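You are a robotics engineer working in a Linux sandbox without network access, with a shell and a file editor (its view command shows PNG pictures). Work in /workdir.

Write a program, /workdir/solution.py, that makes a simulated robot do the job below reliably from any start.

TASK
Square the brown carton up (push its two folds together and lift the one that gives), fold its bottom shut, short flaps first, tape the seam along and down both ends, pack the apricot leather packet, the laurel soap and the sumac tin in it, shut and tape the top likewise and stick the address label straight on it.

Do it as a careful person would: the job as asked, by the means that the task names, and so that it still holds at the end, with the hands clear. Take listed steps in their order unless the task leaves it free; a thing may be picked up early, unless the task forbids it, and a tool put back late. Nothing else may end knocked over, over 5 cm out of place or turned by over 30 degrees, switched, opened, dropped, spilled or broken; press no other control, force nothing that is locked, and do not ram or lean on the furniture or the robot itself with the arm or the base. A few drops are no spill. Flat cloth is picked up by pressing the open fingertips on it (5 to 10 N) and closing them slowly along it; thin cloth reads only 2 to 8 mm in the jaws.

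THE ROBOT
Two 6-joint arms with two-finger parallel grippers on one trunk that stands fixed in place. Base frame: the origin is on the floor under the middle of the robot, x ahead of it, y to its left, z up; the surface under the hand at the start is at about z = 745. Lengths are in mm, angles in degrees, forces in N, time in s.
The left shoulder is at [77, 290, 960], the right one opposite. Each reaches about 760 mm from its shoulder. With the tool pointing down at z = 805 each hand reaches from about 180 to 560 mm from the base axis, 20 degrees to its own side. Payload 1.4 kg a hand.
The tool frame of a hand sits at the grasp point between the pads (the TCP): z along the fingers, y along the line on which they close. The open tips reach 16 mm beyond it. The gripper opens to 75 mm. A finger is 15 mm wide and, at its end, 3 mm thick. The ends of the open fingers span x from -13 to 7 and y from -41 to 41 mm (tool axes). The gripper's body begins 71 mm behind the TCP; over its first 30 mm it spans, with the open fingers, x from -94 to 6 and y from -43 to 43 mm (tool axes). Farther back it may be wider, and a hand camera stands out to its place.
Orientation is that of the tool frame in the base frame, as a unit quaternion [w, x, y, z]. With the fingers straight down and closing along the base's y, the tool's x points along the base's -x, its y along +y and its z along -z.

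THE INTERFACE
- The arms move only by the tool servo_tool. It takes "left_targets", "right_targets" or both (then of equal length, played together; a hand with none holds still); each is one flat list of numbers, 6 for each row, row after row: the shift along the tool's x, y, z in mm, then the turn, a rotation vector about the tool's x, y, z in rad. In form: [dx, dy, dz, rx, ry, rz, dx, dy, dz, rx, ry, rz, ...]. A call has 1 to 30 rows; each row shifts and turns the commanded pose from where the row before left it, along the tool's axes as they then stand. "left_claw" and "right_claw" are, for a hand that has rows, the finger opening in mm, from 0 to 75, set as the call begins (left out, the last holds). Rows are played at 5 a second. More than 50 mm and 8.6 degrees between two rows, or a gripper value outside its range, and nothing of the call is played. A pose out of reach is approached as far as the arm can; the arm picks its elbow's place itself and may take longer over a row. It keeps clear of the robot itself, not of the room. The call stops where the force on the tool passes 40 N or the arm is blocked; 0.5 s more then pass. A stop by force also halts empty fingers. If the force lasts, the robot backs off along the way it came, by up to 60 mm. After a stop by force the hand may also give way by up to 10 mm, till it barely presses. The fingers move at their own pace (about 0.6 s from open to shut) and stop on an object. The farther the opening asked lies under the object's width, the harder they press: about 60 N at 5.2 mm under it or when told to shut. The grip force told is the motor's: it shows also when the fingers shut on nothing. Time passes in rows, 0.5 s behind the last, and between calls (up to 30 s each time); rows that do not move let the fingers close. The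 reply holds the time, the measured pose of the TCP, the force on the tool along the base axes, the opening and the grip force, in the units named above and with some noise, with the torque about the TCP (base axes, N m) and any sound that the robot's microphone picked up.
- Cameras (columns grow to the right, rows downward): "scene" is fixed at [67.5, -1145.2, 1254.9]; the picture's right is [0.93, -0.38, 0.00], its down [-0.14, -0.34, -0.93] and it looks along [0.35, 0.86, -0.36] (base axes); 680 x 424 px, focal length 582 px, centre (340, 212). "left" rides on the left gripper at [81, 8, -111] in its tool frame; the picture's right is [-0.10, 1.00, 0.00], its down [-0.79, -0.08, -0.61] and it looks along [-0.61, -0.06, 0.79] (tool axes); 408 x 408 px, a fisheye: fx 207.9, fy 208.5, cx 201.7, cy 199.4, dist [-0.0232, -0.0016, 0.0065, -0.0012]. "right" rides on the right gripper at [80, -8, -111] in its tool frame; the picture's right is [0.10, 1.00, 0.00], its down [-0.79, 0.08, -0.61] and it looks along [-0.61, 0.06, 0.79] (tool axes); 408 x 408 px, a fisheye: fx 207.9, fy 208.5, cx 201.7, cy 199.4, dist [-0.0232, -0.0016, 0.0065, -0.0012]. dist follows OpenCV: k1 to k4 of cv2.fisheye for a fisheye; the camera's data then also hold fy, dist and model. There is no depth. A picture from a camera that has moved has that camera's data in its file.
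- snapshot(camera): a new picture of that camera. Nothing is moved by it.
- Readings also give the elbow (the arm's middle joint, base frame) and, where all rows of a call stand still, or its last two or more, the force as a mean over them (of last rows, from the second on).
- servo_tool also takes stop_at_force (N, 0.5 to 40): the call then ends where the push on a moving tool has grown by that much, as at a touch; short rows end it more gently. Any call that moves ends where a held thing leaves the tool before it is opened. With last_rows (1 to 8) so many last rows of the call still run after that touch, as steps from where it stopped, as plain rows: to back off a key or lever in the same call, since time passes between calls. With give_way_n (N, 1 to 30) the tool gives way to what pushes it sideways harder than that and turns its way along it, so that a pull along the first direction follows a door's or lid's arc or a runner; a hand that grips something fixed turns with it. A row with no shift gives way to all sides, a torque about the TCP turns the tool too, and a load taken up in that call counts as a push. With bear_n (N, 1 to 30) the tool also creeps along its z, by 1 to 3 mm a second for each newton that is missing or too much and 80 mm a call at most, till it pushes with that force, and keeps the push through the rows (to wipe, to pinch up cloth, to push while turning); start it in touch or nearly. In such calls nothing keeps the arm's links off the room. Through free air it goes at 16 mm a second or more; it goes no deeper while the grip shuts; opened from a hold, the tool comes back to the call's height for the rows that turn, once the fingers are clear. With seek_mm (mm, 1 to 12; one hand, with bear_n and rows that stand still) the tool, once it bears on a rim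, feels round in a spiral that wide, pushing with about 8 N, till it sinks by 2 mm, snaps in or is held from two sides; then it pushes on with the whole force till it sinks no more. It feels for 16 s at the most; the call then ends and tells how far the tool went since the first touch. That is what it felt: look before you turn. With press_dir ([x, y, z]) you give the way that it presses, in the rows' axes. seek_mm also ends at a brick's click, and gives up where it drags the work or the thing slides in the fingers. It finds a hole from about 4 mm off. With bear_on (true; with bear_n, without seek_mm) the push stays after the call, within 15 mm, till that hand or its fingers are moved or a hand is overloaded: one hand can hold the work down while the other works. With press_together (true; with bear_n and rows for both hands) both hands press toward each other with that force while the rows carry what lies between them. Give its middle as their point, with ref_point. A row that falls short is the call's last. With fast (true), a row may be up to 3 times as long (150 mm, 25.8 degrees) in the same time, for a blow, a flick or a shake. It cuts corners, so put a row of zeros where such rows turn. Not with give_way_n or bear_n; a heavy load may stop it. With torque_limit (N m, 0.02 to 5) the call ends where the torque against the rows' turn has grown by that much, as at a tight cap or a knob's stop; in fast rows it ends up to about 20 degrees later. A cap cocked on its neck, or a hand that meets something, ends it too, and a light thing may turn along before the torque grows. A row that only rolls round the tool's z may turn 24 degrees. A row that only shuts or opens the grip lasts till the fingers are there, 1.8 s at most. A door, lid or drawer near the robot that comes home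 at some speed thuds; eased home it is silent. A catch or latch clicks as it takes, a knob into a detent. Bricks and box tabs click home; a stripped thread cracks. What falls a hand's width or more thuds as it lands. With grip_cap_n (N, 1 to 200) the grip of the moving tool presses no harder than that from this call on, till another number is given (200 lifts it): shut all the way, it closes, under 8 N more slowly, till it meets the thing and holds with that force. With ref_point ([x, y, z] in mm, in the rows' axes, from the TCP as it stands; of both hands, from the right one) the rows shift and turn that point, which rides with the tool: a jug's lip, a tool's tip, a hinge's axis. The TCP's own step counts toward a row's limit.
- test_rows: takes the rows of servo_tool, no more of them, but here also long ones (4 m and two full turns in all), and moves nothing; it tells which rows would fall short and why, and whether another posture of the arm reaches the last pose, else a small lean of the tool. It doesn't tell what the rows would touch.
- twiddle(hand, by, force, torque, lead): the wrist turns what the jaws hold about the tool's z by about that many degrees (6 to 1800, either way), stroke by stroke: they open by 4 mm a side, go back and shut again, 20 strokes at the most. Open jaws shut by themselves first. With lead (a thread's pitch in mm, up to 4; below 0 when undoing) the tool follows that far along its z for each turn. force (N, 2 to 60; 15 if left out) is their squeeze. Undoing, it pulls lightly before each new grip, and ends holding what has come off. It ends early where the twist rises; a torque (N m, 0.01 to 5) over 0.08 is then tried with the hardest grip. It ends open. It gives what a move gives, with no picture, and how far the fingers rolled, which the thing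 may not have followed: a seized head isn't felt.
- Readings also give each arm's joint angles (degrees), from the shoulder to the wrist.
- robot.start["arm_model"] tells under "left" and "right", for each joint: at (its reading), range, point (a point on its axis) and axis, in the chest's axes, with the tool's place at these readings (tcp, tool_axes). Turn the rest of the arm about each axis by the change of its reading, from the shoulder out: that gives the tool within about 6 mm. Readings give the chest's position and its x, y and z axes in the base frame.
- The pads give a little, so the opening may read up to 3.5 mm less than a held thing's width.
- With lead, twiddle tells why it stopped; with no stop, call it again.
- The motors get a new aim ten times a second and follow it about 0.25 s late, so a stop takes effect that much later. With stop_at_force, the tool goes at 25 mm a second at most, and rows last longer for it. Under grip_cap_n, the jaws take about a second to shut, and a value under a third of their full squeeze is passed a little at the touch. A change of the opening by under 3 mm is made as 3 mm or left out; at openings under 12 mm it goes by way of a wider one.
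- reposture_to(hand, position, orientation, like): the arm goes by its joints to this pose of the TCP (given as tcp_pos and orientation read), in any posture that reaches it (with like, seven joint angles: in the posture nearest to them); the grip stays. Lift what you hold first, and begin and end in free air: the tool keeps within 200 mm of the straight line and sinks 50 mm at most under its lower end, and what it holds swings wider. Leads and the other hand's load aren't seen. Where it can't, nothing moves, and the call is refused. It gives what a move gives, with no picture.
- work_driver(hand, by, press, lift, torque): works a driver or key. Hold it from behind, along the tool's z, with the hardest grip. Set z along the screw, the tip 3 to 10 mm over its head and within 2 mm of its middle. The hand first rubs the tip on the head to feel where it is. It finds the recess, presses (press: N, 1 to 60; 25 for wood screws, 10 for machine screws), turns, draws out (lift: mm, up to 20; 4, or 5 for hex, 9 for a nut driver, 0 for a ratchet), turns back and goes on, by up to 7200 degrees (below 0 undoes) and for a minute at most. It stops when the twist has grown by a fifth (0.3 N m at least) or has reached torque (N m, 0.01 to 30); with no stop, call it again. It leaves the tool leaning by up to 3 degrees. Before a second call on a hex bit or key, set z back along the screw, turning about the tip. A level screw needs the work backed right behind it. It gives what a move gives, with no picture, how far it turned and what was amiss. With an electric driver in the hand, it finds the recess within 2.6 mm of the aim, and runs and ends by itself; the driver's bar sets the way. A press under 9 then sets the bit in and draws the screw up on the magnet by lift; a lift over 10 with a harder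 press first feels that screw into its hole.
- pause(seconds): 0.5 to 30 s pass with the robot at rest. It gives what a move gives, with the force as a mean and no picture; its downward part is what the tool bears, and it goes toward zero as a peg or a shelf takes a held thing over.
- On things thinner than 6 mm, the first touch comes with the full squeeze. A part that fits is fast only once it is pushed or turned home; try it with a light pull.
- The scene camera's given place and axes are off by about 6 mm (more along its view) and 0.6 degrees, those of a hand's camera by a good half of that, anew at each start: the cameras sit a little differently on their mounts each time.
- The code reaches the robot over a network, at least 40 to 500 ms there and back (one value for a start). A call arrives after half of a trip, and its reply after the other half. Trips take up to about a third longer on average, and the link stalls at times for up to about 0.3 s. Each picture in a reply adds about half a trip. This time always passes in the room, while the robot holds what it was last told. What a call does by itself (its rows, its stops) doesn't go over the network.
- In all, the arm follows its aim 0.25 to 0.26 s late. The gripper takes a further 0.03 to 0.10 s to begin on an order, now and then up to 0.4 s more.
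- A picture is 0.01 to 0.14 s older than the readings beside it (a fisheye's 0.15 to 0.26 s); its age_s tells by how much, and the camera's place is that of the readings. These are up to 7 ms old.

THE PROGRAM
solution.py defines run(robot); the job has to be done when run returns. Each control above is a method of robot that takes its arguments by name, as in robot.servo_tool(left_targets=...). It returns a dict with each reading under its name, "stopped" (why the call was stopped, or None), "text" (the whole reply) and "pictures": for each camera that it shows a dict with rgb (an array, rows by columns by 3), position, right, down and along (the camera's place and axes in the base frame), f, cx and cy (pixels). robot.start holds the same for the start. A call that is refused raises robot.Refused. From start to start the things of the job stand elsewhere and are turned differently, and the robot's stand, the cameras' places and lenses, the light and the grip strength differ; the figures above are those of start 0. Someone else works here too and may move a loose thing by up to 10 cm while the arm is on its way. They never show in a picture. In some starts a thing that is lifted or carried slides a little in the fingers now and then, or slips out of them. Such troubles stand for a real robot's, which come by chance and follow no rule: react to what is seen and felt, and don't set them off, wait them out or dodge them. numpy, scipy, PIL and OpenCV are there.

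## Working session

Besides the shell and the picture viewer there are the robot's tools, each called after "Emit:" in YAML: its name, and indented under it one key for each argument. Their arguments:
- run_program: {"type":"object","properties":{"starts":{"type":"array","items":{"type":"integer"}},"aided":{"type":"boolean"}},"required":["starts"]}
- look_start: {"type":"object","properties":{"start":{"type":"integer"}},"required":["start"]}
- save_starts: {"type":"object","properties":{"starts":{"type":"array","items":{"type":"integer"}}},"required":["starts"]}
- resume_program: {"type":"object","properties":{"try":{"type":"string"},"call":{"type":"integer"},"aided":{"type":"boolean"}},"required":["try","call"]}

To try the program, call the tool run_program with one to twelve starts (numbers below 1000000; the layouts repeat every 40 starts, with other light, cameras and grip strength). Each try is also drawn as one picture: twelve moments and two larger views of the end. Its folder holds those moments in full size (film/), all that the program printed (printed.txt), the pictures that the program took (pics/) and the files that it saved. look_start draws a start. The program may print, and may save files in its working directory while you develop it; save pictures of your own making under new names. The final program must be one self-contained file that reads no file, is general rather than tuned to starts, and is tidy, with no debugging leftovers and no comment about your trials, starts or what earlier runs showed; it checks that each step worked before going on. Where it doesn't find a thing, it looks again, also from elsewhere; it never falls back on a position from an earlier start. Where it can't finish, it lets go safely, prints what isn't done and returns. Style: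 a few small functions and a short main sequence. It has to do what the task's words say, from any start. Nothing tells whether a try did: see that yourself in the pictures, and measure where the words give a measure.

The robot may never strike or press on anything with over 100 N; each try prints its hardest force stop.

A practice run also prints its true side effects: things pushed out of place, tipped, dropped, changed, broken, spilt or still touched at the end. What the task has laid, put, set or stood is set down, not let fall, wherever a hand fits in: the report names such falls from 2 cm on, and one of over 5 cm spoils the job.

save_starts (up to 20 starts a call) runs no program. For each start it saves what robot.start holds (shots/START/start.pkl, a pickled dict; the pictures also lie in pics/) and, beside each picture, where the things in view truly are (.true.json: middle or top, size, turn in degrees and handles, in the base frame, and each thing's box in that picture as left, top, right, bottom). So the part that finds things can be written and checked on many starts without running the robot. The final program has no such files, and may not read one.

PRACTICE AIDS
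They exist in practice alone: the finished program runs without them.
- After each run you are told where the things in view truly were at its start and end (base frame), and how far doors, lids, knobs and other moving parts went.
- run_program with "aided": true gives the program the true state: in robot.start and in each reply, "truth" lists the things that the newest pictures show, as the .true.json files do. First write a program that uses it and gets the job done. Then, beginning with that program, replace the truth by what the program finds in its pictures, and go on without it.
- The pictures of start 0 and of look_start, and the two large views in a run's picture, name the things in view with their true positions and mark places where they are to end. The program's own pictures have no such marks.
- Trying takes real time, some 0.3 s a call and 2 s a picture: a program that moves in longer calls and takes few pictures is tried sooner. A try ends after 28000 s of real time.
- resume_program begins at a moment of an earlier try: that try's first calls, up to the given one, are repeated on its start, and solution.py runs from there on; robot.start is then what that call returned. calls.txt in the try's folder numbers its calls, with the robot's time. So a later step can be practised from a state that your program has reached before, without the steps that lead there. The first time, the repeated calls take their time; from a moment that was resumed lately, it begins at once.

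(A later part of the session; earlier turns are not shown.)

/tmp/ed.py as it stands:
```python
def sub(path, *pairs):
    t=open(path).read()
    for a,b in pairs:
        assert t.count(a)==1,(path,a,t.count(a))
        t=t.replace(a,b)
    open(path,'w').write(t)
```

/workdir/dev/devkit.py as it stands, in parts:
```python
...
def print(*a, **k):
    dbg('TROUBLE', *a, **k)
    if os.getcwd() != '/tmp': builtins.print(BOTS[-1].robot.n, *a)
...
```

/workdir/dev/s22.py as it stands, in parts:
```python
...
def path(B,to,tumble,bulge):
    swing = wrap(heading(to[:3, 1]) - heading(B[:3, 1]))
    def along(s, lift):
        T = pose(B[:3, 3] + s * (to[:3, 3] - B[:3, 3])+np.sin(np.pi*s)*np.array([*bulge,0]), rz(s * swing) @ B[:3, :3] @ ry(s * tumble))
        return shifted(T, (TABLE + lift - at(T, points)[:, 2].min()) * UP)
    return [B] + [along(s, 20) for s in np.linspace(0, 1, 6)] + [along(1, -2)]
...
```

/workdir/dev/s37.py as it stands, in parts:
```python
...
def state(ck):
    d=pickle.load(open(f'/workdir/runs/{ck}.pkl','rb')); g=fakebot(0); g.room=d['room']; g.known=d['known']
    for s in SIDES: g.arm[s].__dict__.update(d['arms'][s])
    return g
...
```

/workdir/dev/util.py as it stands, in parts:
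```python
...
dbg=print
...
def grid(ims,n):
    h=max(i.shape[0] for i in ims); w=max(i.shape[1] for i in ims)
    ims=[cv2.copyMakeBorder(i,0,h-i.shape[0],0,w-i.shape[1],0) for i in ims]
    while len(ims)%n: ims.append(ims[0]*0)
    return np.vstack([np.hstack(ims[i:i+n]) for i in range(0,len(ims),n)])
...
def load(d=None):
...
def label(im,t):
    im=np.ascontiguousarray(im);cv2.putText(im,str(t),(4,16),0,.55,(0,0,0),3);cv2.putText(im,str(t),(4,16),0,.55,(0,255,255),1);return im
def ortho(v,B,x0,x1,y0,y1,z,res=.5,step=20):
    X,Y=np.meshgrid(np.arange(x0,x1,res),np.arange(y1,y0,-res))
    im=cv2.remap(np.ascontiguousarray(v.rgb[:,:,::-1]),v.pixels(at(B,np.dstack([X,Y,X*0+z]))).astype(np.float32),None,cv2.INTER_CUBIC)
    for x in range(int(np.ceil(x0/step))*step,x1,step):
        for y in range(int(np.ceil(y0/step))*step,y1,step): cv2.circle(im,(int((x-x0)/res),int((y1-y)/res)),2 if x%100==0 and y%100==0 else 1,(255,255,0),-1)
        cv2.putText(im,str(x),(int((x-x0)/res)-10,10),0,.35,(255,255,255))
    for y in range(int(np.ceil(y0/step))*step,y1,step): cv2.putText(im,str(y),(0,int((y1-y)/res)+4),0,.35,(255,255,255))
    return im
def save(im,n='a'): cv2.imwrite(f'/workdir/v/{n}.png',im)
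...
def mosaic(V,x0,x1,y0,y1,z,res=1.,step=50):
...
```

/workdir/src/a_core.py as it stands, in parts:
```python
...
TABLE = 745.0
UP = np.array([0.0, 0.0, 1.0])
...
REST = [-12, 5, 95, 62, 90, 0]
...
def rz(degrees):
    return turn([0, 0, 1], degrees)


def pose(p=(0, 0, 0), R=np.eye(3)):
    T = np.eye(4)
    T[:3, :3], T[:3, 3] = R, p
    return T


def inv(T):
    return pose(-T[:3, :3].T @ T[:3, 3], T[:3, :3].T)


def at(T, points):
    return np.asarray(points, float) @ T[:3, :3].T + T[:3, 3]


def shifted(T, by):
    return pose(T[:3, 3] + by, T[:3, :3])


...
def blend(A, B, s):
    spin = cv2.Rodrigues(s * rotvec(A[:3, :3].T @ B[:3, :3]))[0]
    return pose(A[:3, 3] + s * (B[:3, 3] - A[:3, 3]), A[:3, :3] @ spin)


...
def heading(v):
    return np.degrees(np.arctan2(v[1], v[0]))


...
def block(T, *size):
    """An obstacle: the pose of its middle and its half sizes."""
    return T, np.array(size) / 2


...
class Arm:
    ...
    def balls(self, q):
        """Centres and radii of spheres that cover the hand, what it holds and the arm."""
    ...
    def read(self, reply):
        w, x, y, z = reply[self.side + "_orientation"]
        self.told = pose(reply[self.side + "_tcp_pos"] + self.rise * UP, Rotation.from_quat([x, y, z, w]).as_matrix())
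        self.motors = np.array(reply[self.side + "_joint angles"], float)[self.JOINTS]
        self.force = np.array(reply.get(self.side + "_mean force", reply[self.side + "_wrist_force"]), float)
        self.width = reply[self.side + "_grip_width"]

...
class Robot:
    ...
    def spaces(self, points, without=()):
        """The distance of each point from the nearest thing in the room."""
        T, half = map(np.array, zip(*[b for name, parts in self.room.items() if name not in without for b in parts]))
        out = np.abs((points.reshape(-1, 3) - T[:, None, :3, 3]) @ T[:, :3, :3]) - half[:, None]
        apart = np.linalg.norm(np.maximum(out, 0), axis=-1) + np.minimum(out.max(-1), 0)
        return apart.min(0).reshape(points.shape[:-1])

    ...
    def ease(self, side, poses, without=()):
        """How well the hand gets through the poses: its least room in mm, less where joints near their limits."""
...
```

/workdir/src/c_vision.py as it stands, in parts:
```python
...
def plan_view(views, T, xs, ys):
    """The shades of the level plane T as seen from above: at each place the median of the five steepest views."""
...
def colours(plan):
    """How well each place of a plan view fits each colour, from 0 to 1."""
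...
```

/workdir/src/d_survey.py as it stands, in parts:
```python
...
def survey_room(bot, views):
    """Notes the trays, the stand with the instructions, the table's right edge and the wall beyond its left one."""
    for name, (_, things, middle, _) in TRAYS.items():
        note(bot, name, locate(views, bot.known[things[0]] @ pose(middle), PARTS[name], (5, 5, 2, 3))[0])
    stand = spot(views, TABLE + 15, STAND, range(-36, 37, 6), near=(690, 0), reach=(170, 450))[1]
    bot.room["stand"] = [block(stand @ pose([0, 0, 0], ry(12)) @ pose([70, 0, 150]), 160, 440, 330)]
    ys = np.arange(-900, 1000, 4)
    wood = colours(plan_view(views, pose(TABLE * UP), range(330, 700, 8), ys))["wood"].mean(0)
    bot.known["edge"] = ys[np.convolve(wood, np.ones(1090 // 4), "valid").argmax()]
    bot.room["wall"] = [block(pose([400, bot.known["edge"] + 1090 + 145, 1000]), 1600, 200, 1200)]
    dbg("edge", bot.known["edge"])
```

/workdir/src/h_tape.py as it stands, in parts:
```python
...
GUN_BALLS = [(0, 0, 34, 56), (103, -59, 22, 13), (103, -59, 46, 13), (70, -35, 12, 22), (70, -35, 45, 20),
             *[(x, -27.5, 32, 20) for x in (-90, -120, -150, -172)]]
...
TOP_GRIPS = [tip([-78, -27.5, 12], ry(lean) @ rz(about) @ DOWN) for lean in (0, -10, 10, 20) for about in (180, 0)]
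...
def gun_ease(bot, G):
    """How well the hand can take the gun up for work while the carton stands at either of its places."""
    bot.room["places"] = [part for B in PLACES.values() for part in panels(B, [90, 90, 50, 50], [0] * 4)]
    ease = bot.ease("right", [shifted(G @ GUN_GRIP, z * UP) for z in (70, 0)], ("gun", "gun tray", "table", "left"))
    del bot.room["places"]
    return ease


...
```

View /workdir/v/a.png

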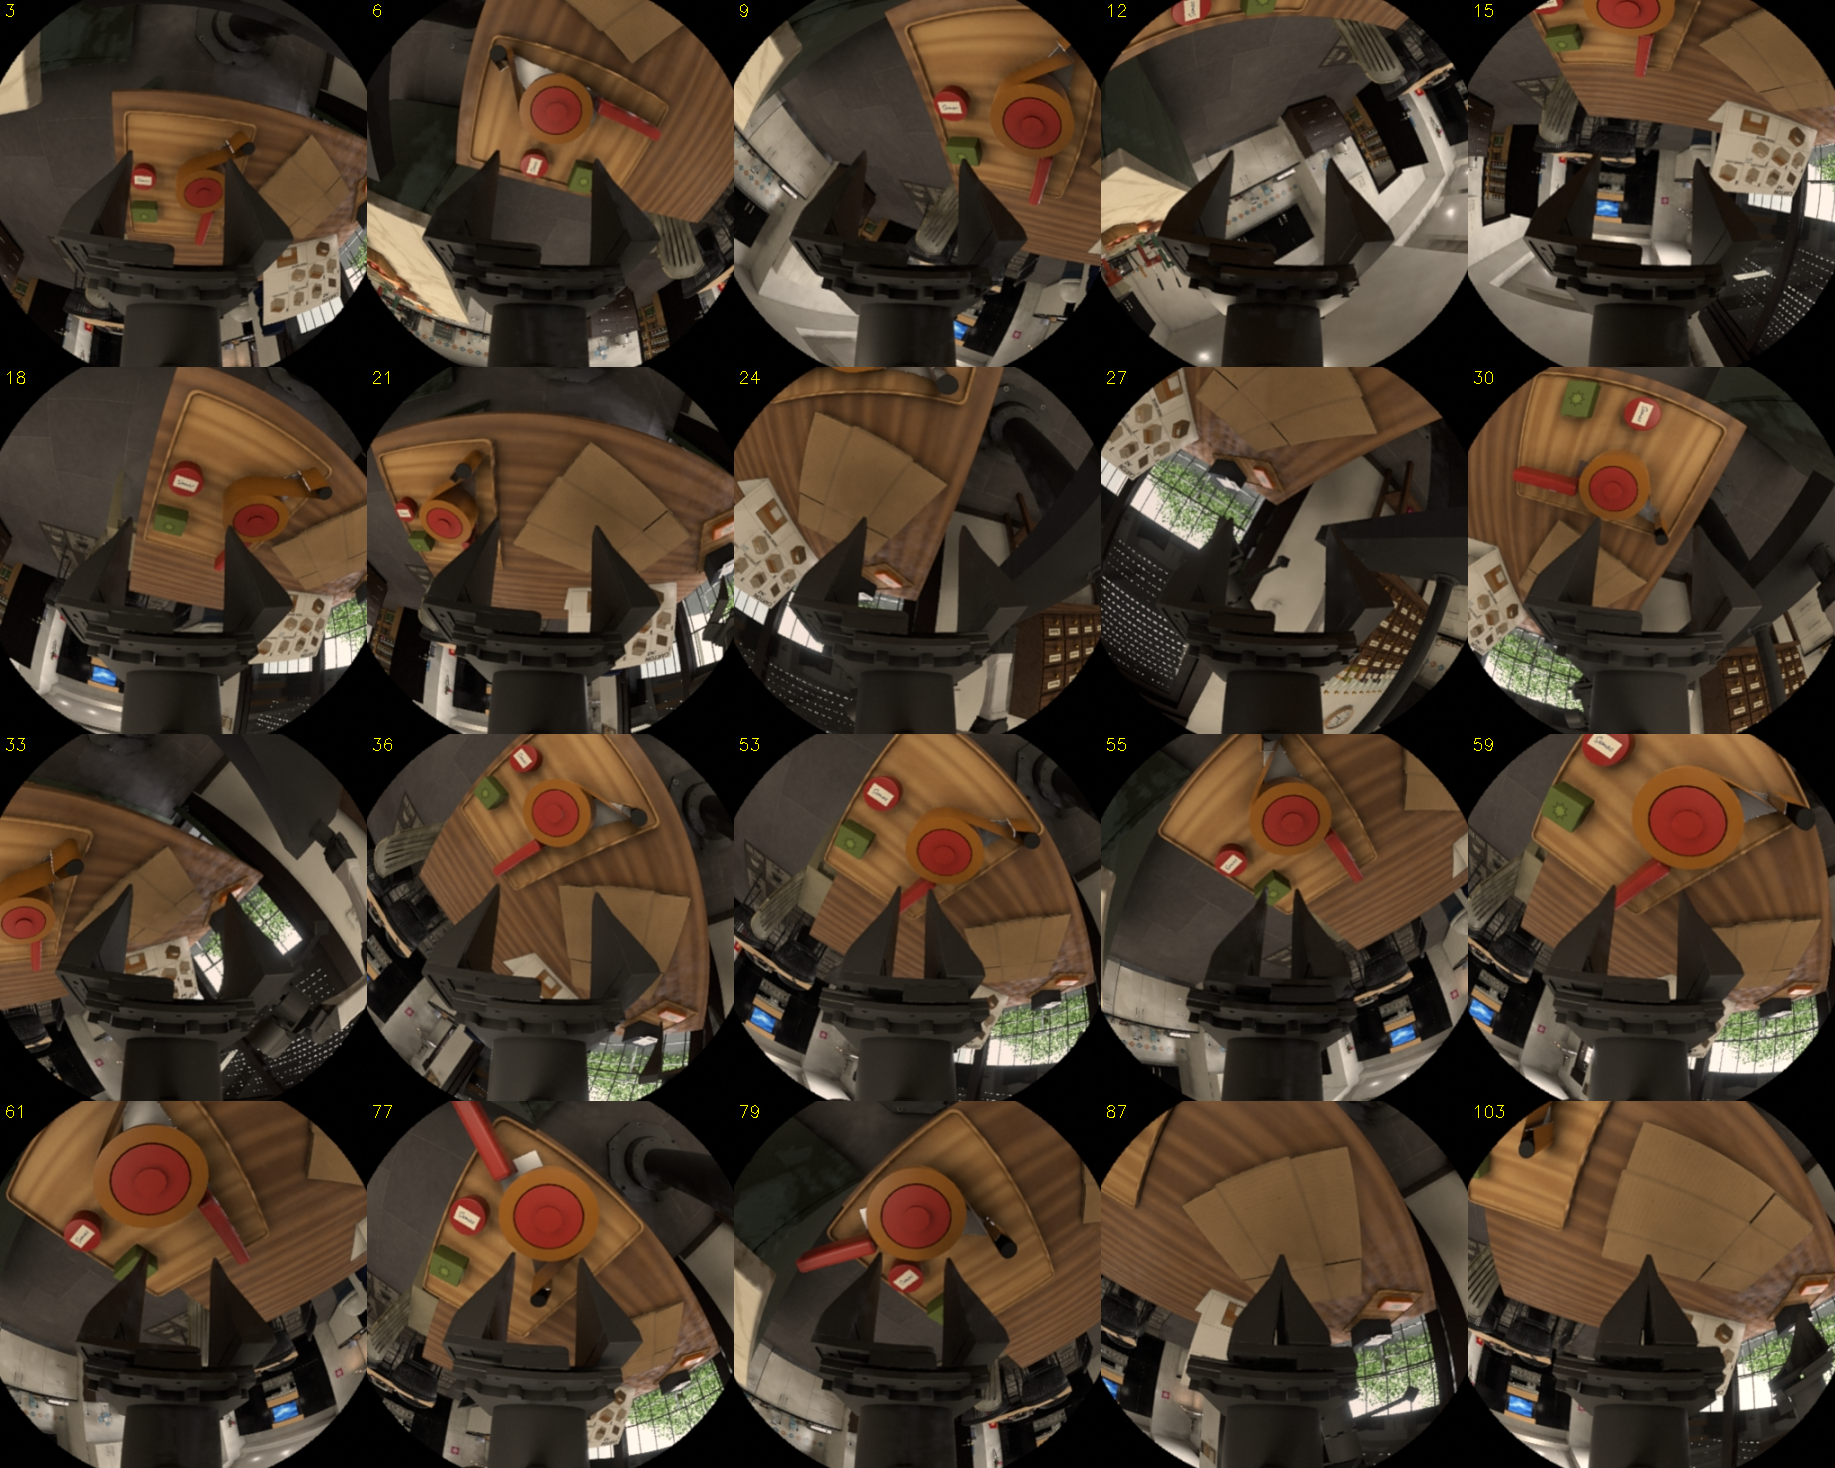

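```bash
cd /workdir/dev; cat > s42.py <<'E'
exec(open('util.py').read())
V,arms,log=load('085_start75')
H={v.n:v for v in V if v.name=='right'}
ims=[]
for z in (870,930):
  for n in (3,6,79,309):
    v=H[n]
    ims.append(label(ortho(v,np.eye(4),-100,700,-1100,-300,z,res=2,step=100),f'{n} z{z}'))
save(grid(ims,4))
for n in (3,6,79,309): print(H[n].T[:3,3])
E
python3 s42.py; grep -h "^edge" ../runs/085_start*/dev.txt | tr '\n' ' '
```

```text
[ 245.1 -311.7 1078.8]
[ 442.6 -175.  1068.6]
[ 322.9 -302.7  994.2]
[ 323.7 -305.4  992.6]
edge -504 edge -476 edge -564 edge -472 edge -612 edge -376 edge -600 edge -520 edge -428 edge -360 edge -608 edge -636 
```

View /workdir/v/a.png

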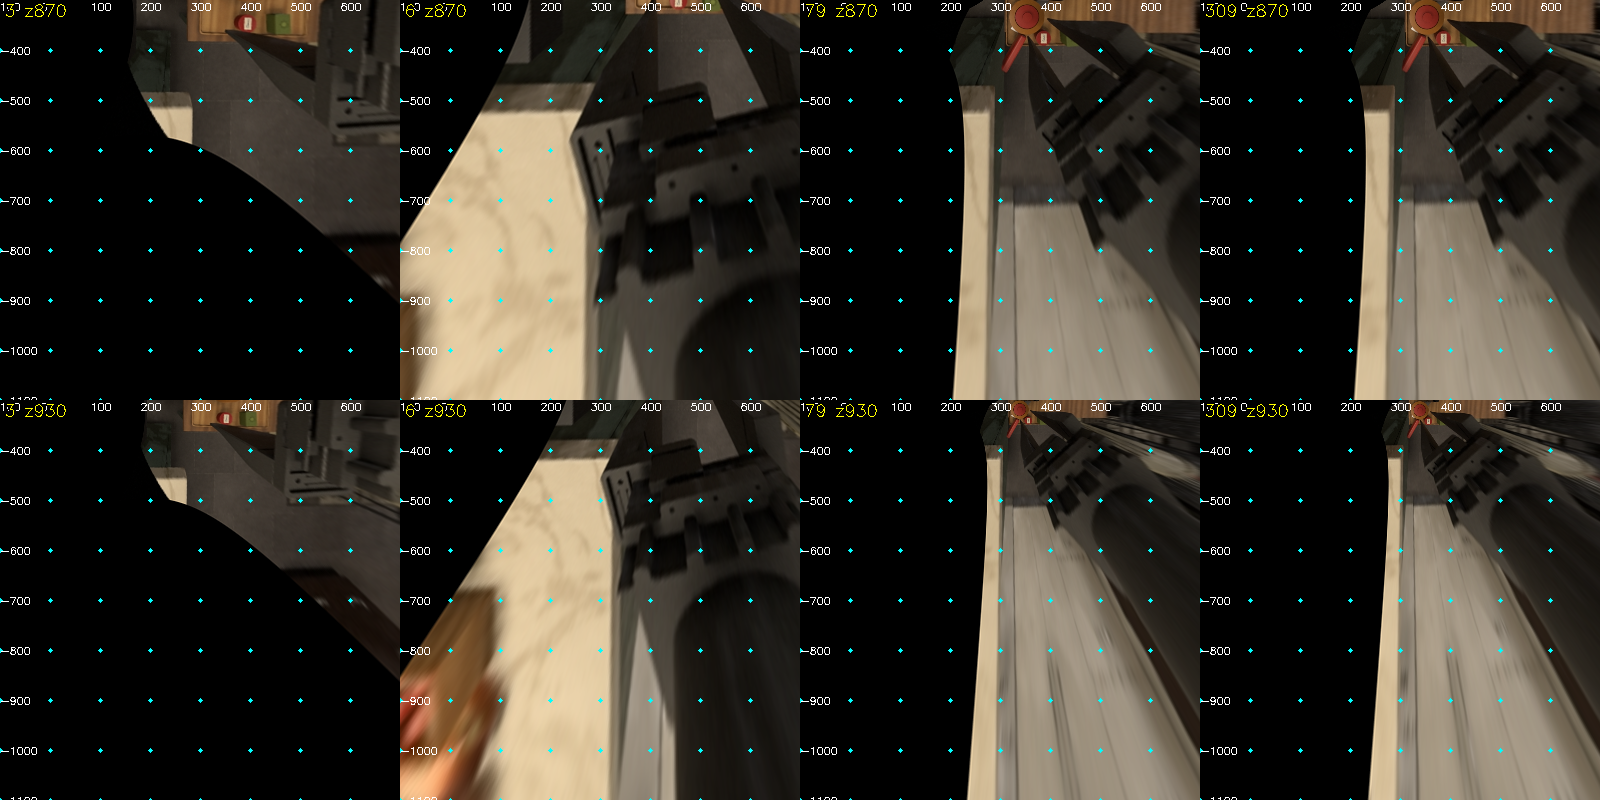

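```bash
cd /workdir/dev; cat > s42.py <<'E'
exec(open('util.py').read())
ims=[]
for st in (75,77,61,51,49,41,73,78):
    V,arms,log=load(f'085_start{st}')
    H=[v for v in V if v.name=='right'][:12]
    e=[l for l in open(f'/workdir/runs/085_start{st}/dev.txt') if l.startswith('edge')][0].strip()
    a=mosaic([H[0],H[1],H[2]],0,500,-900,-300,870,res=2,step=100); b=mosaic(H,200,700,-900,-300,745,res=2,step=100)
    ims.append(label(np.hstack([a,b]),f'       {st} {e}'))
save(grid(ims,4))
E
python3 s42.py
```

```text
(no output)
```

View /workdir/v/a.png

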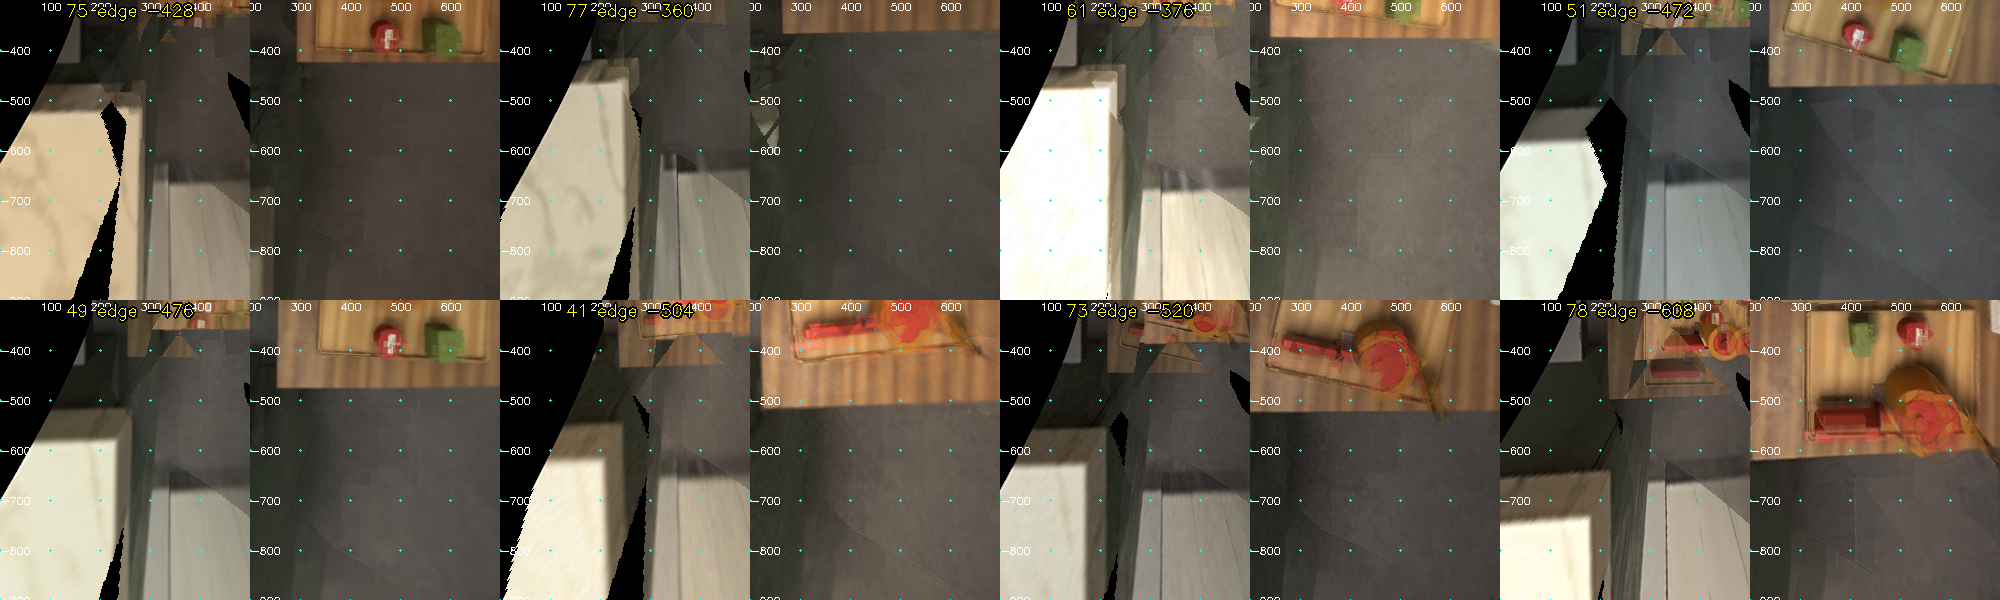

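```bash
cd /workdir/dev; cat s37.py; echo; cat s43.py; cat > s42.py <<'E'
exec(open('util.py').read())
for st in (75,77,61,51,49,41,73,78,50,53,66,79):
    V,arms,log=load(f'085_start{st}')
    views=[v for v in V if v.arm][:24]
    e=int([l for l in open(f'/workdir/runs/085_start{st}/dev.txt') if l.startswith('edge')][0].split()[1])
    xs=np.arange(100,460,4)
    wood=colours(plan_view(views,pose(TABLE*UP),xs,range(e+20,e+420,8)))["wood"].mean(1)
    print(st,e,xs[np.cumsum(0.4-wood).argmax()],(wood[20:70:3]*10).astype(int))
E
python3 s42.py
```

```text
from util import *
def state(ck):
    d=pickle.load(open(f'/workdir/runs/{ck}.pkl','rb')); g=fakebot(0); g.room=d['room']; g.known=d['known']
    for s in SIDES: g.arm[s].__dict__.update(d['arms'][s])
    return g
if __name__=='__main__':
  for st in (0,6,27,19):
    g=state(f'078_start{st}/ck_lay_out'); C=g.known['carton']; a=g.arm['right']; a.width=28
    for z in (45,12,-2):
        q=g.posture('right',at_edge(C,-143,z)); c,r=a.balls(q); d=g.spaces(c,[n for n in g.room if n!='trunk'])[0]-r; k=d.argmin()
        print(st,z,q.round(),k,len(r),c[0,k].round(),r[k],d[k].round())

from s37 import *
def setup(st):
    if st==37:
        g=state('084_start37/ck_1_make_room'); note(g,'gun',pose([412.4,-272.1,745],rz(178.8)))
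    else:
        g=truebot(st); T=g.known['gun tray']
        if at(T, outline(PARTS["gun tray"])[0])[:, 1].max() > -190:
            note_tray(g,'gun tray',pose([min(T[0, 3], 470), max(-345, g.known["edge"] + 55), TABLE], rz(180 * round(heading(T[:3, 0]) / 180))))
    g.arm['left'].q=np.array(REST,float); g.arm['right'].width=50
    return g
if __name__=='__main__':
  for st in (37,21,35,11,9,8):
    g=setup(st); G=g.known['gun']; tray=g.known['gun tray']; half=np.array([170,125]); balls=np.array(GUN_BALLS)
    print('==',st,G[:2,3].round(),round(heading(G[:3,0])),tray[:2,3].round(),g.known['soap'][:2,3].round(),g.known['tin'][:2,3].round())
    def room(T):
        inside = half - np.abs(at(inv(tray) @ T, balls[:5, :3])[:, :2]) - balls[:5, 3:]
        free = g.spaces(at(T, balls[:, :3]), ("gun", "gun tray", "table", "trunk")) - balls[:, 3]
        return min(inside.min(), free.min())
    for angle in (-50,-40,-30,30,40,50,60,70):
        P=[pose(at(tray, [x, y, 0]), rz(angle)) for x in range(-110, 111, 10) for y in range(-70, 71, 10)]
        P=[T for T in P if T[1, 3] > g.known["edge"] + 20 and room(T) > 8]
        g.room['place']=panels(PLACES['bottom'],[95,95,50,50],[0]*4)+panels(PLACES['top'],[95,95,50,50],[90]*4)
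        E=sorted([(round(min(gun_ease(g,T),2*room(T))),k) for k,T in enumerate(P)])[::-1][:3]; del g.room['place']
        out=[]
        for e,k in E:
            to=P[k]; best=-999
            for grip in TOP_GRIPS:
                swing = [shifted(blend(G, to, s), 55 * UP) @ grip for s in np.linspace(0, 1, 7)]
                best=max(best,round(g.ease('right',[swing[0], G @ grip, *swing, to @ grip],("gun", "gun tray", "table"))))
            out.append(f'{to[:2,3].round()} take {e} turn {best}')
        print(angle,len(P),*out)
75 -428 288 [ 0  0  0  0  0  0  0  0  0  1  9 10 10 10 10  9  9]
77 -360 256 [0 0 0 0 0 0 0 8 9 9 9 9 9 9 9 9 9]
61 -376 240 [0 0 0 0 0 2 9 9 9 9 9 9 9 9 9 9 9]
51 -472 236 [0 0 0 0 0 7 9 9 9 9 9 9 9 9 9 9 9]
49 -476 252 [0 0 0 0 0 0 2 8 9 9 9 9 9 9 9 9 9]
41 -504 212 [0 0 0 5 8 9 9 8 9 9 9 9 9 9 9 8 8]
73 -520 188 [0 4 8 9 9 9 9 9 9 9 9 9 9 9 9 8 8]
78 -608 192 [0 3 7 7 8 7 7 7 7 8 8 9 8 9 9 8 9]
50 -564 140 [ 9  9  9  8  9  9  9  9  9  9 10 10 10  9  9  9  9]
53 -612 208 [0 0 0 8 8 9 9 9 9 9 9 9 9 8 8 8 8]
66 -600 212 [0 0 0 6 8 8 9 8 9 9 9 9 9 9 9 9 8]
79 -636 196 [0 1 7 9 9 9 9 9 9 9 9 9 9 8 8 7 8]
```

```bash
cd /workdir/dev; python3 - <<'E'
import sys; sys.path.insert(0,'/tmp')
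from ed import sub
sub('/workdir/src/d_survey.py',
('''    """Notes the trays, the stand with the instructions, the table's right edge and the wall beyond its left one."""
''','''    """Notes the trays, the stand with the instructions, and from the table's corner the wall and the counter."""
'''),
('''    ys = np.arange(-900, 1000, 4)
    wood = colours(plan_view(views, pose(TABLE * UP), range(330, 700, 8), ys))["wood"].mean(0)
    bot.known["edge"] = ys[np.convolve(wood, np.ones(1090 // 4), "valid").argmax()]
    bot.room["wall"] = [block(pose([400, bot.known["edge"] + 1090 + 145, 1000]), 1600, 200, 1200)]
    dbg("edge", bot.known["edge"])
''','''    xs, ys = np.arange(100, 700, 4), np.arange(-900, 1000, 4)
    wood = colours(plan_view(views, pose(TABLE * UP), xs, ys))["wood"]
    edge = bot.known["edge"] = ys[np.convolve(wood[xs > 330].mean(0), np.ones(1090 // 4), "valid").argmax()]
    front = xs[np.cumsum(0.4 - wood[:, abs(ys - edge - 220) < 200].mean(1)).argmax()]
    bot.room["wall"] = [block(pose([400, edge + 1090 + 145, 1000]), 1600, 200, 1200),
                        block(pose([front - 400, edge - 95 - 400, 870 - 400]), 800, 800, 800)]
    dbg("edge", edge, front)
'''))
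E
cat > s54.py <<'E'
from s37 import *
FR={75:288,77:256,61:240,51:236,49:252}
def setup(st):
    g=state(f'085_start{st}/ck_1_make_room'); e=g.known['edge']
    g.room['wall'].append(block(pose([FR[st] - 400, e - 95 - 400, 870 - 400]), 800, 800, 800))
    g.arm['left'].q=np.array(REST,float); g.arm['right'].width=50
    return g
if __name__=='__main__':
  for st in FR:
    g=setup(st); G=g.known['gun']; tray=g.known['gun tray']; half=np.array([170,125]); balls=np.array(GUN_BALLS)
    print('==',st,g.known['edge'],G[:2,3].round(),round(heading(G[:3,0])),tray[:2,3].round(),g.known['soap'][:2,3].round(),g.known['tin'][:2,3].round())
    def room(T):
        inside = half - np.abs(at(inv(tray) @ T, balls[:5, :3])[:, :2]) - balls[:5, 3:]
        free = g.spaces(at(T, balls[:, :3]), ("gun", "gun tray", "table", "trunk")) - balls[:, 3]
        return min(inside.min(), free.min())
    for angle in (-40,-20,0,10,20,30,40,50,60,70,80):
        P=[pose(at(tray, [x, y, 0]), rz(angle)) for x in range(-110, 111, 10) for y in range(-70, 71, 10)]
        P=[T for T in P if T[1, 3] > g.known["edge"] + 20 and room(T) > 8]
        E=sorted([(round(min(gun_ease(g,T),2*room(T))),k) for k,T in enumerate(P)])[::-1][:3]
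        out=[]
        for e,k in E:
            to=P[k]; best=-999
            for grip in TOP_GRIPS:
                swing = [shifted(blend(G, to, s), 55 * UP) @ grip for s in np.linspace(0, 1, 7)]
                best=max(best,round(g.ease('right',[swing[0], G @ grip, *swing, to @ grip],("gun", "gun tray", "table"))))
            out.append(f'{to[:2,3].round()} take {e} turn {best}')
        print(angle,len(P),*out)
E
time python3 s54.py
```

```text
== 75 -428 [ 428. -313.] -179 [ 465. -346.] [ 530. -431.] [ 430. -434.]
-40 17 [ 565. -326.] take 24 turn -48 [ 555. -326.] take 21 turn -48 [ 565. -336.] take 18 turn -44
-20 39 [ 525. -306.] take 42 turn -48 [ 505. -296.] take 38 turn -48 [ 515. -306.] take 38 turn -48
0 71 [ 455. -306.] take 44 turn -43 [ 445. -306.] take 41 turn -48 [ 465. -306.] take 41 turn -43
10 86 [ 435. -307.] take 40 turn -48 [ 435. -297.] take 38 turn -48 [ 445. -296.] take 38 turn -48
20 76 [ 425. -297.] take 38 turn -48 [ 415. -317.] take 36 turn -45 [ 415. -307.] take 36 turn -48
30 65 [ 395. -317.] take 37 turn -48 [ 395. -307.] take 37 turn -48 [ 395. -297.] take 37 turn -44
40 50 [ 375. -297.] take 37 turn -48 [ 385. -297.] take 37 turn -48 [ 395. -297.] take 29 turn -48
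50 34 [ 365. -287.] take 18 turn 18 [ 375. -287.] take 18 turn 16 [ 385. -287.] take 18 turn 14
60 16 [ 385. -307.] take 0 turn 2 [ 385. -337.] take -3 turn 3 [ 385. -327.] take -3 turn 3
70 6 [ 365. -347.] take 6 turn 7 [ 365. -337.] take 5 turn 6 [ 365. -327.] take 5 turn 6
80 0
== 77 -360 [ 414. -267.] -180 [ 451. -303.] [ 517. -385.] [ 403. -387.]
-40 23 [ 430. -283.] take -9 turn -68 [ 540. -252.] take -15 turn -68 [ 550. -252.] take -16 turn -68
-20 39 [ 500. -262.] take 31 turn -56 [ 510. -272.] take 29 turn -44 [ 510. -262.] take 29 turn -57
0 70 [ 450. -253.] take 38 turn -68 [ 460. -253.] take 38 turn -68 [ 470. -253.] take 38 turn -68
10 80 [ 430. -253.] take 32 turn -68 [ 440. -253.] take 29 turn -68 [ 480. -252.] take 28 turn -68
20 70 [ 410. -253.] take 27 turn -61 [ 401. -293.] take 21 turn -58 [ 401. -283.] take 21 turn -43
30 53 [ 390. -253.] take 26 turn -47 [ 380. -263.] take 23 turn -64 [ 380. -253.] take 23 turn -47
40 38 [ 350. -243.] take 18 turn -44 [ 360. -243.] take 18 turn -44 [ 370. -243.] take 18 turn -44
50 22 [ 390. -243.] take 7 turn -54 [ 400. -243.] take 7 turn -55 [ 380. -243.] take 3 turn -52
60 10 [ 360. -263.] take 2 turn 3 [ 360. -273.] take 1 turn 2 [ 361. -283.] take 0 turn 1
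70 3 [ 351. -283.] take -7 turn -6 [ 351. -293.] take -8 turn -7 [ 471. -293.] take -9 turn -8
80 1 [ 451. -293.] take -5 turn -5
== 61 -376 [ 405. -288.] 178 [ 440. -324.] [ 503. -409.] [ 402. -408.]
-40 18 [ 540. -316.] take 8 turn -85 [ 530. -306.] take -2 turn -78 [ 540. -306.] take -2 turn -79
-20 39 [ 491. -285.] take 40 turn -60 [ 481. -275.] take 38 turn -54 [ 491. -275.] take 38 turn -55
0 72 [ 451. -274.] take 38 turn -48 [ 461. -274.] take 38 turn -49 [ 471. -275.] take 38 turn -49
10 84 [ 431. -274.] take 36 turn -75 [ 441. -274.] take 33 turn -77 [ 451. -274.] take 31 turn -79
20 75 [ 411. -273.] take 29 turn -55 [ 421. -274.] take 24 turn -57 [ 401. -283.] take 22 turn -48
30 60 [ 391. -273.] take 25 turn -65 [ 381. -283.] take 23 turn -59 [ 381. -273.] take 23 turn -64
40 40 [ 351. -262.] take 18 turn -55 [ 361. -262.] take 18 turn -59 [ 371. -263.] take 18 turn -62
50 30 [ 381. -263.] take 12 turn 12 [ 391. -263.] take 11 turn 8 [ 401. -263.] take 10 turn 4
60 14 [ 350. -322.] take 10 turn 12 [ 350. -312.] take 9 turn 12 [ 350. -302.] take 8 turn 11
70 5 [ 340. -322.] take 4 turn 6 [ 340. -312.] take 2 turn 5 [ 340. -302.] take 1 turn 3
80 0
== 51 -472 [ 427. -310.] 179 [ 464. -345.] [ 526. -432.] [ 426. -431.]
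-40 21 [ 555. -329.] take 24 turn -47 [ 565. -329.] take 24 turn -47 [ 564. -339.] take 17 turn -47
-20 36 [ 515. -307.] take 42 turn -47 [ 506. -297.] take 38 turn -47 [ 516. -297.] take 38 turn -47
0 77 [ 455. -305.] take 47 turn -47 [ 465. -305.] take 44 turn -47 [ 445. -305.] take 41 turn -47
10 84 [ 436. -304.] take 40 turn -47 [ 436. -294.] take 38 turn -47 [ 446. -295.] take 38 turn -47
20 80 [ 416. -294.] take 37 turn -47 [ 426. -294.] take 37 turn -47 [ 416. -304.] take 36 turn -47
30 67 [ 396. -293.] take 38 turn -47 [ 396. -303.] take 37 turn -45 [ 406. -293.] take 34 turn -47
40 50 [ 374. -332.] take 38 turn 8 [ 376. -302.] take 38 turn -47 [ 376. -292.] take 38 turn -47
50 28 [ 365. -322.] take 28 turn 31 [ 365. -312.] take 28 turn 30 [ 366. -302.] take 28 turn 25
60 16 [ 364. -352.] take 22 turn 23 [ 364. -342.] take 19 turn 21 [ 364. -332.] take 16 turn 18
70 5 [ 364. -352.] take 5 turn 6 [ 364. -342.] take 2 turn 3 [ 364. -332.] take -1 turn 1
80 0
== 49 -476 [ 439. -308.] 178 [ 476. -343.] [ 537. -430.] [ 421. -426.]
-40 25 [ 576. -326.] take 25 turn -75 [ 566. -326.] take 24 turn -75 [ 447. -312.] take 22 turn -75
-20 41 [ 527. -305.] take 44 turn -61 [ 517. -294.] take 38 turn -55 [ 527. -295.] take 38 turn -57
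0 77 [ 447. -302.] take 42 turn -75 [ 447. -292.] take 38 turn -75 [ 457. -292.] take 38 turn -75
10 78 [ 437. -292.] take 38 turn -75 [ 447. -292.] take 34 turn -75 [ 427. -311.] take 32 turn -66
20 67 [ 417. -291.] take 36 turn -62 [ 417. -301.] take 30 turn -57 [ 407. -301.] take 28 turn -55
30 50 [ 397. -290.] take 35 turn -51 [ 397. -300.] take 32 turn -46 [ 396. -320.] take 31 turn -75
40 34 [ 376. -330.] take 28 turn 7 [ 376. -320.] take 28 turn 2 [ 377. -310.] take 28 turn -45
50 16 [ 377. -290.] take 20 turn 16 [ 376. -330.] take 19 turn 21 [ 376. -320.] take 19 turn 20
60 8 [ 376. -330.] take 3 turn 4 [ 376. -320.] take 2 turn 3 [ 377. -310.] take 1 turn 3
70 0
80 0
real	0m19.914s
user	0m19.550s
sys	0m0.109s
```

```bash
cd /workdir/dev; cat > s55.py <<'E'
from s54 import *
def turn_ease(g,G,to):
    best=-999
    for grip in TOP_GRIPS:
        swing = [shifted(blend(G, to, s), 55 * UP) @ grip for s in np.linspace(0, 1, 7)]
        best=max(best,round(g.ease('right',[swing[0], G @ grip, *swing, to @ grip],("gun", "gun tray", "table"))))
    return best
for st in FR:
    g=setup(st); G=g.known['gun']; tray=g.known['gun tray']; half=np.array([170,125]); balls=np.array(GUN_BALLS)
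    print('==',st,g.known['edge'],G[:2,3].round(),round(heading(G[:3,0])),tray[:2,3].round(),g.known['soap'][:2,3].round(),g.known['tin'][:2,3].round())
    goal=pose([tray[0,3]-10,tray[1,3]+45,745],rz(5))
    def room(T):
        inside = half - np.abs(at(inv(tray) @ T, balls[:5, :3])[:, :2]) - balls[:5, 3:]
        free = g.spaces(at(T, balls[:, :3]), ("gun", "gun tray", "table", "trunk")) - balls[:, 3]
        return min(inside.min(), free.min())
    for angle in (70,80,90,100,110,-60,-70,-80,-90,-100,-110,-120):
        P=[pose(at(tray, [x, y, 0]), rz(angle)) for x in range(-110, 111, 10) for y in range(-70, 71, 10)]
        P=sorted([T for T in P if T[1, 3] > g.known["edge"] + 20 and room(T) > 6],key=room)[::-1]
        E=sorted([(min(turn_ease(g,G,T),turn_ease(g,T,goal)),k) for k,T in enumerate(P[:8])])[::-1][:3]
        print(angle,len(P),*[f'{P[k][:2,3].round()} room {room(P[k]):.0f} turn {e}' for e,k in E])
E
time python3 s55.py
```

```text
== 75 -428 [ 428. -313.] -179 [ 465. -346.] [ 530. -431.] [ 430. -434.]
70 7 [ 365. -357.] room 7 turn 5 [ 365. -337.] room 14 turn 4 [ 365. -347.] room 14 turn 4
80 3 [ 365. -337.] room 6 turn -8 [ 365. -347.] room 7 turn -8 [ 365. -357.] room 7 turn -8
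90 0
100 0
110 0
-60 12 [ 375. -287.] room 9 turn 40 [ 365. -287.] room 9 turn 40 [ 375. -307.] room 10 turn 40
-70 19 [ 365. -307.] room 14 turn 40 [ 365. -317.] room 14 turn 40 [ 365. -327.] room 14 turn 40
-80 33 [ 395. -297.] room 19 turn 40 [ 385. -297.] room 19 turn 40 [ 375. -297.] room 19 turn 40
-90 42 [ 395. -327.] room 21 turn 40 [ 405. -307.] room 23 turn 40 [ 395. -317.] room 25 turn 40
-100 44 [ 405. -327.] room 21 turn 38 [ 415. -297.] room 19 turn 37 [ 405. -297.] room 19 turn 37
-110 52 [ 425. -327.] room 21 turn 33 [ 435. -317.] room 22 turn 27 [ 425. -317.] room 26 turn 27
-120 70 [ 545. -306.] room 27 turn -48 [ 435. -317.] room 24 turn -49 [ 435. -307.] room 24 turn -50
== 77 -360 [ 414. -267.] -180 [ 451. -303.] [ 517. -385.] [ 403. -387.]
70 4 [ 350. -273.] room 6 turn -6 [ 351. -283.] room 11 turn -7 [ 351. -293.] room 10 turn -8
80 2 [ 451. -303.] room 7 turn -6 [ 451. -293.] room 10 turn -7
90 0
100 0
110 0
-60 10 [ 450. -263.] room 7 turn 31 [ 470. -243.] room 8 turn 31 [ 350. -243.] room 9 turn 31
-70 17 [ 360. -263.] room 9 turn 31 [ 370. -253.] room 10 turn 31 [ 480. -252.] room 13 turn 31
-80 29 [ 350. -273.] room 14 turn 31 [ 351. -283.] room 14 turn 31 [ 350. -263.] room 14 turn 31
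-90 34 [ 400. -253.] room 15 turn 31 [ 370. -253.] room 17 turn 31 [ 370. -263.] room 17 turn 31
-100 45 [ 400. -263.] room 18 turn 31 [ 540. -252.] room 18 turn 31 [ 390. -273.] room 19 turn 31
-110 58 [ 430. -263.] room 19 turn 0 [ 440. -263.] room 20 turn 0 [ 420. -263.] room 22 turn 0
-120 72 [ 530. -262.] room 27 turn -47 [ 430. -263.] room 29 turn -51 [ 500. -262.] room 24 turn -52
== 61 -376 [ 405. -288.] 178 [ 440. -324.] [ 503. -409.] [ 402. -408.]
70 7 [ 340. -332.] room 6 turn 3 [ 340. -322.] room 14 turn 2 [ 340. -312.] room 14 turn 0
80 0
90 0
100 0
110 0
-60 10 [ 351. -262.] room 8 turn 38 [ 351. -272.] room 8 turn 38 [ 451. -264.] room 9 turn 38
-70 17 [ 351. -292.] room 12 turn 38 [ 341. -272.] room 14 turn 38 [ 341. -282.] room 14 turn 38
-80 29 [ 381. -273.] room 17 turn 38 [ 361. -272.] room 19 turn 38 [ 351. -272.] room 19 turn 38
-90 38 [ 381. -283.] room 20 turn 37 [ 361. -282.] room 20 turn 37 [ 361. -292.] room 20 turn 37
-100 47 [ 380. -303.] room 21 turn 36 [ 401. -273.] room 19 turn 33 [ 391. -273.] room 19 turn 33
-110 61 [ 411. -293.] room 20 turn 10 [ 401. -293.] room 25 turn 10 [ 431. -284.] room 19 turn 5
-120 73 [ 411. -293.] room 26 turn -59 [ 441. -284.] room 29 turn -59 [ 421. -294.] room 29 turn -60
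== 51 -472 [ 427. -310.] 179 [ 464. -345.] [ 526. -432.] [ 426. -431.]
70 7 [ 364. -352.] room 11 turn 3 [ 364. -342.] room 14 turn 0 [ 365. -322.] room 12 turn -2
80 0
90 0
100 0
110 0
-60 9 [ 376. -282.] room 7 turn 42 [ 476. -286.] room 9 turn 42 [ 366. -282.] room 9 turn 42
-70 13 [ 375. -312.] room 13 turn 42 [ 376. -292.] room 13 turn 42 [ 386. -303.] room 14 turn 42
-80 13 [ 374. -332.] room 9 turn 42 [ 395. -313.] room 9 turn 42 [ 385. -323.] room 12 turn 42
-90 10 [ 374. -342.] room 7 turn 42 [ 405. -323.] room 8 turn 42 [ 395. -323.] room 9 turn 42
-100 13 [ 394. -343.] room 11 turn 40 [ 404. -333.] room 9 turn 39 [ 394. -333.] room 10 turn 38
-110 21 [ 555. -309.] room 10 turn 17 [ 565. -309.] room 14 turn 17 [ 536. -298.] room 11 turn 13
-120 49 [ 516. -297.] room 19 turn -46 [ 536. -298.] room 19 turn -47 [ 515. -307.] room 25 turn -47
== 49 -476 [ 439. -308.] 178 [ 476. -343.] [ 537. -430.] [ 421. -426.]
70 0
80 1 [ 476. -333.] room 6 turn -12
90 0
100 0
110 0
-60 12 [ 468. -283.] room 7 turn 31 [ 488. -283.] room 9 turn 31 [ 478. -283.] room 9 turn 31
-70 7 [ 377. -310.] room 7 turn 31 [ 497. -304.] room 8 turn 31 [ 388. -280.] room 9 turn 31
-80 17 [ 407. -291.] room 13 turn 31 [ 377. -290.] room 14 turn 31 [ 377. -300.] room 14 turn 31
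-90 18 [ 386. -330.] room 11 turn 31 [ 387. -300.] room 11 turn 31 [ 396. -320.] room 12 turn 31
-100 1 [ 406. -331.] room 12 turn 31
-110 7 [ 426. -331.] room 6 turn 31 [ 416. -331.] room 9 turn 31 [ 416. -321.] room 8 turn 29
-120 33 [ 436. -322.] room 16 turn -47 [ 456. -322.] room 12 turn -48 [ 577. -316.] room 14 turn -48
real	0m39.115s
user	0m37.998s
sys	0m0.891s
```

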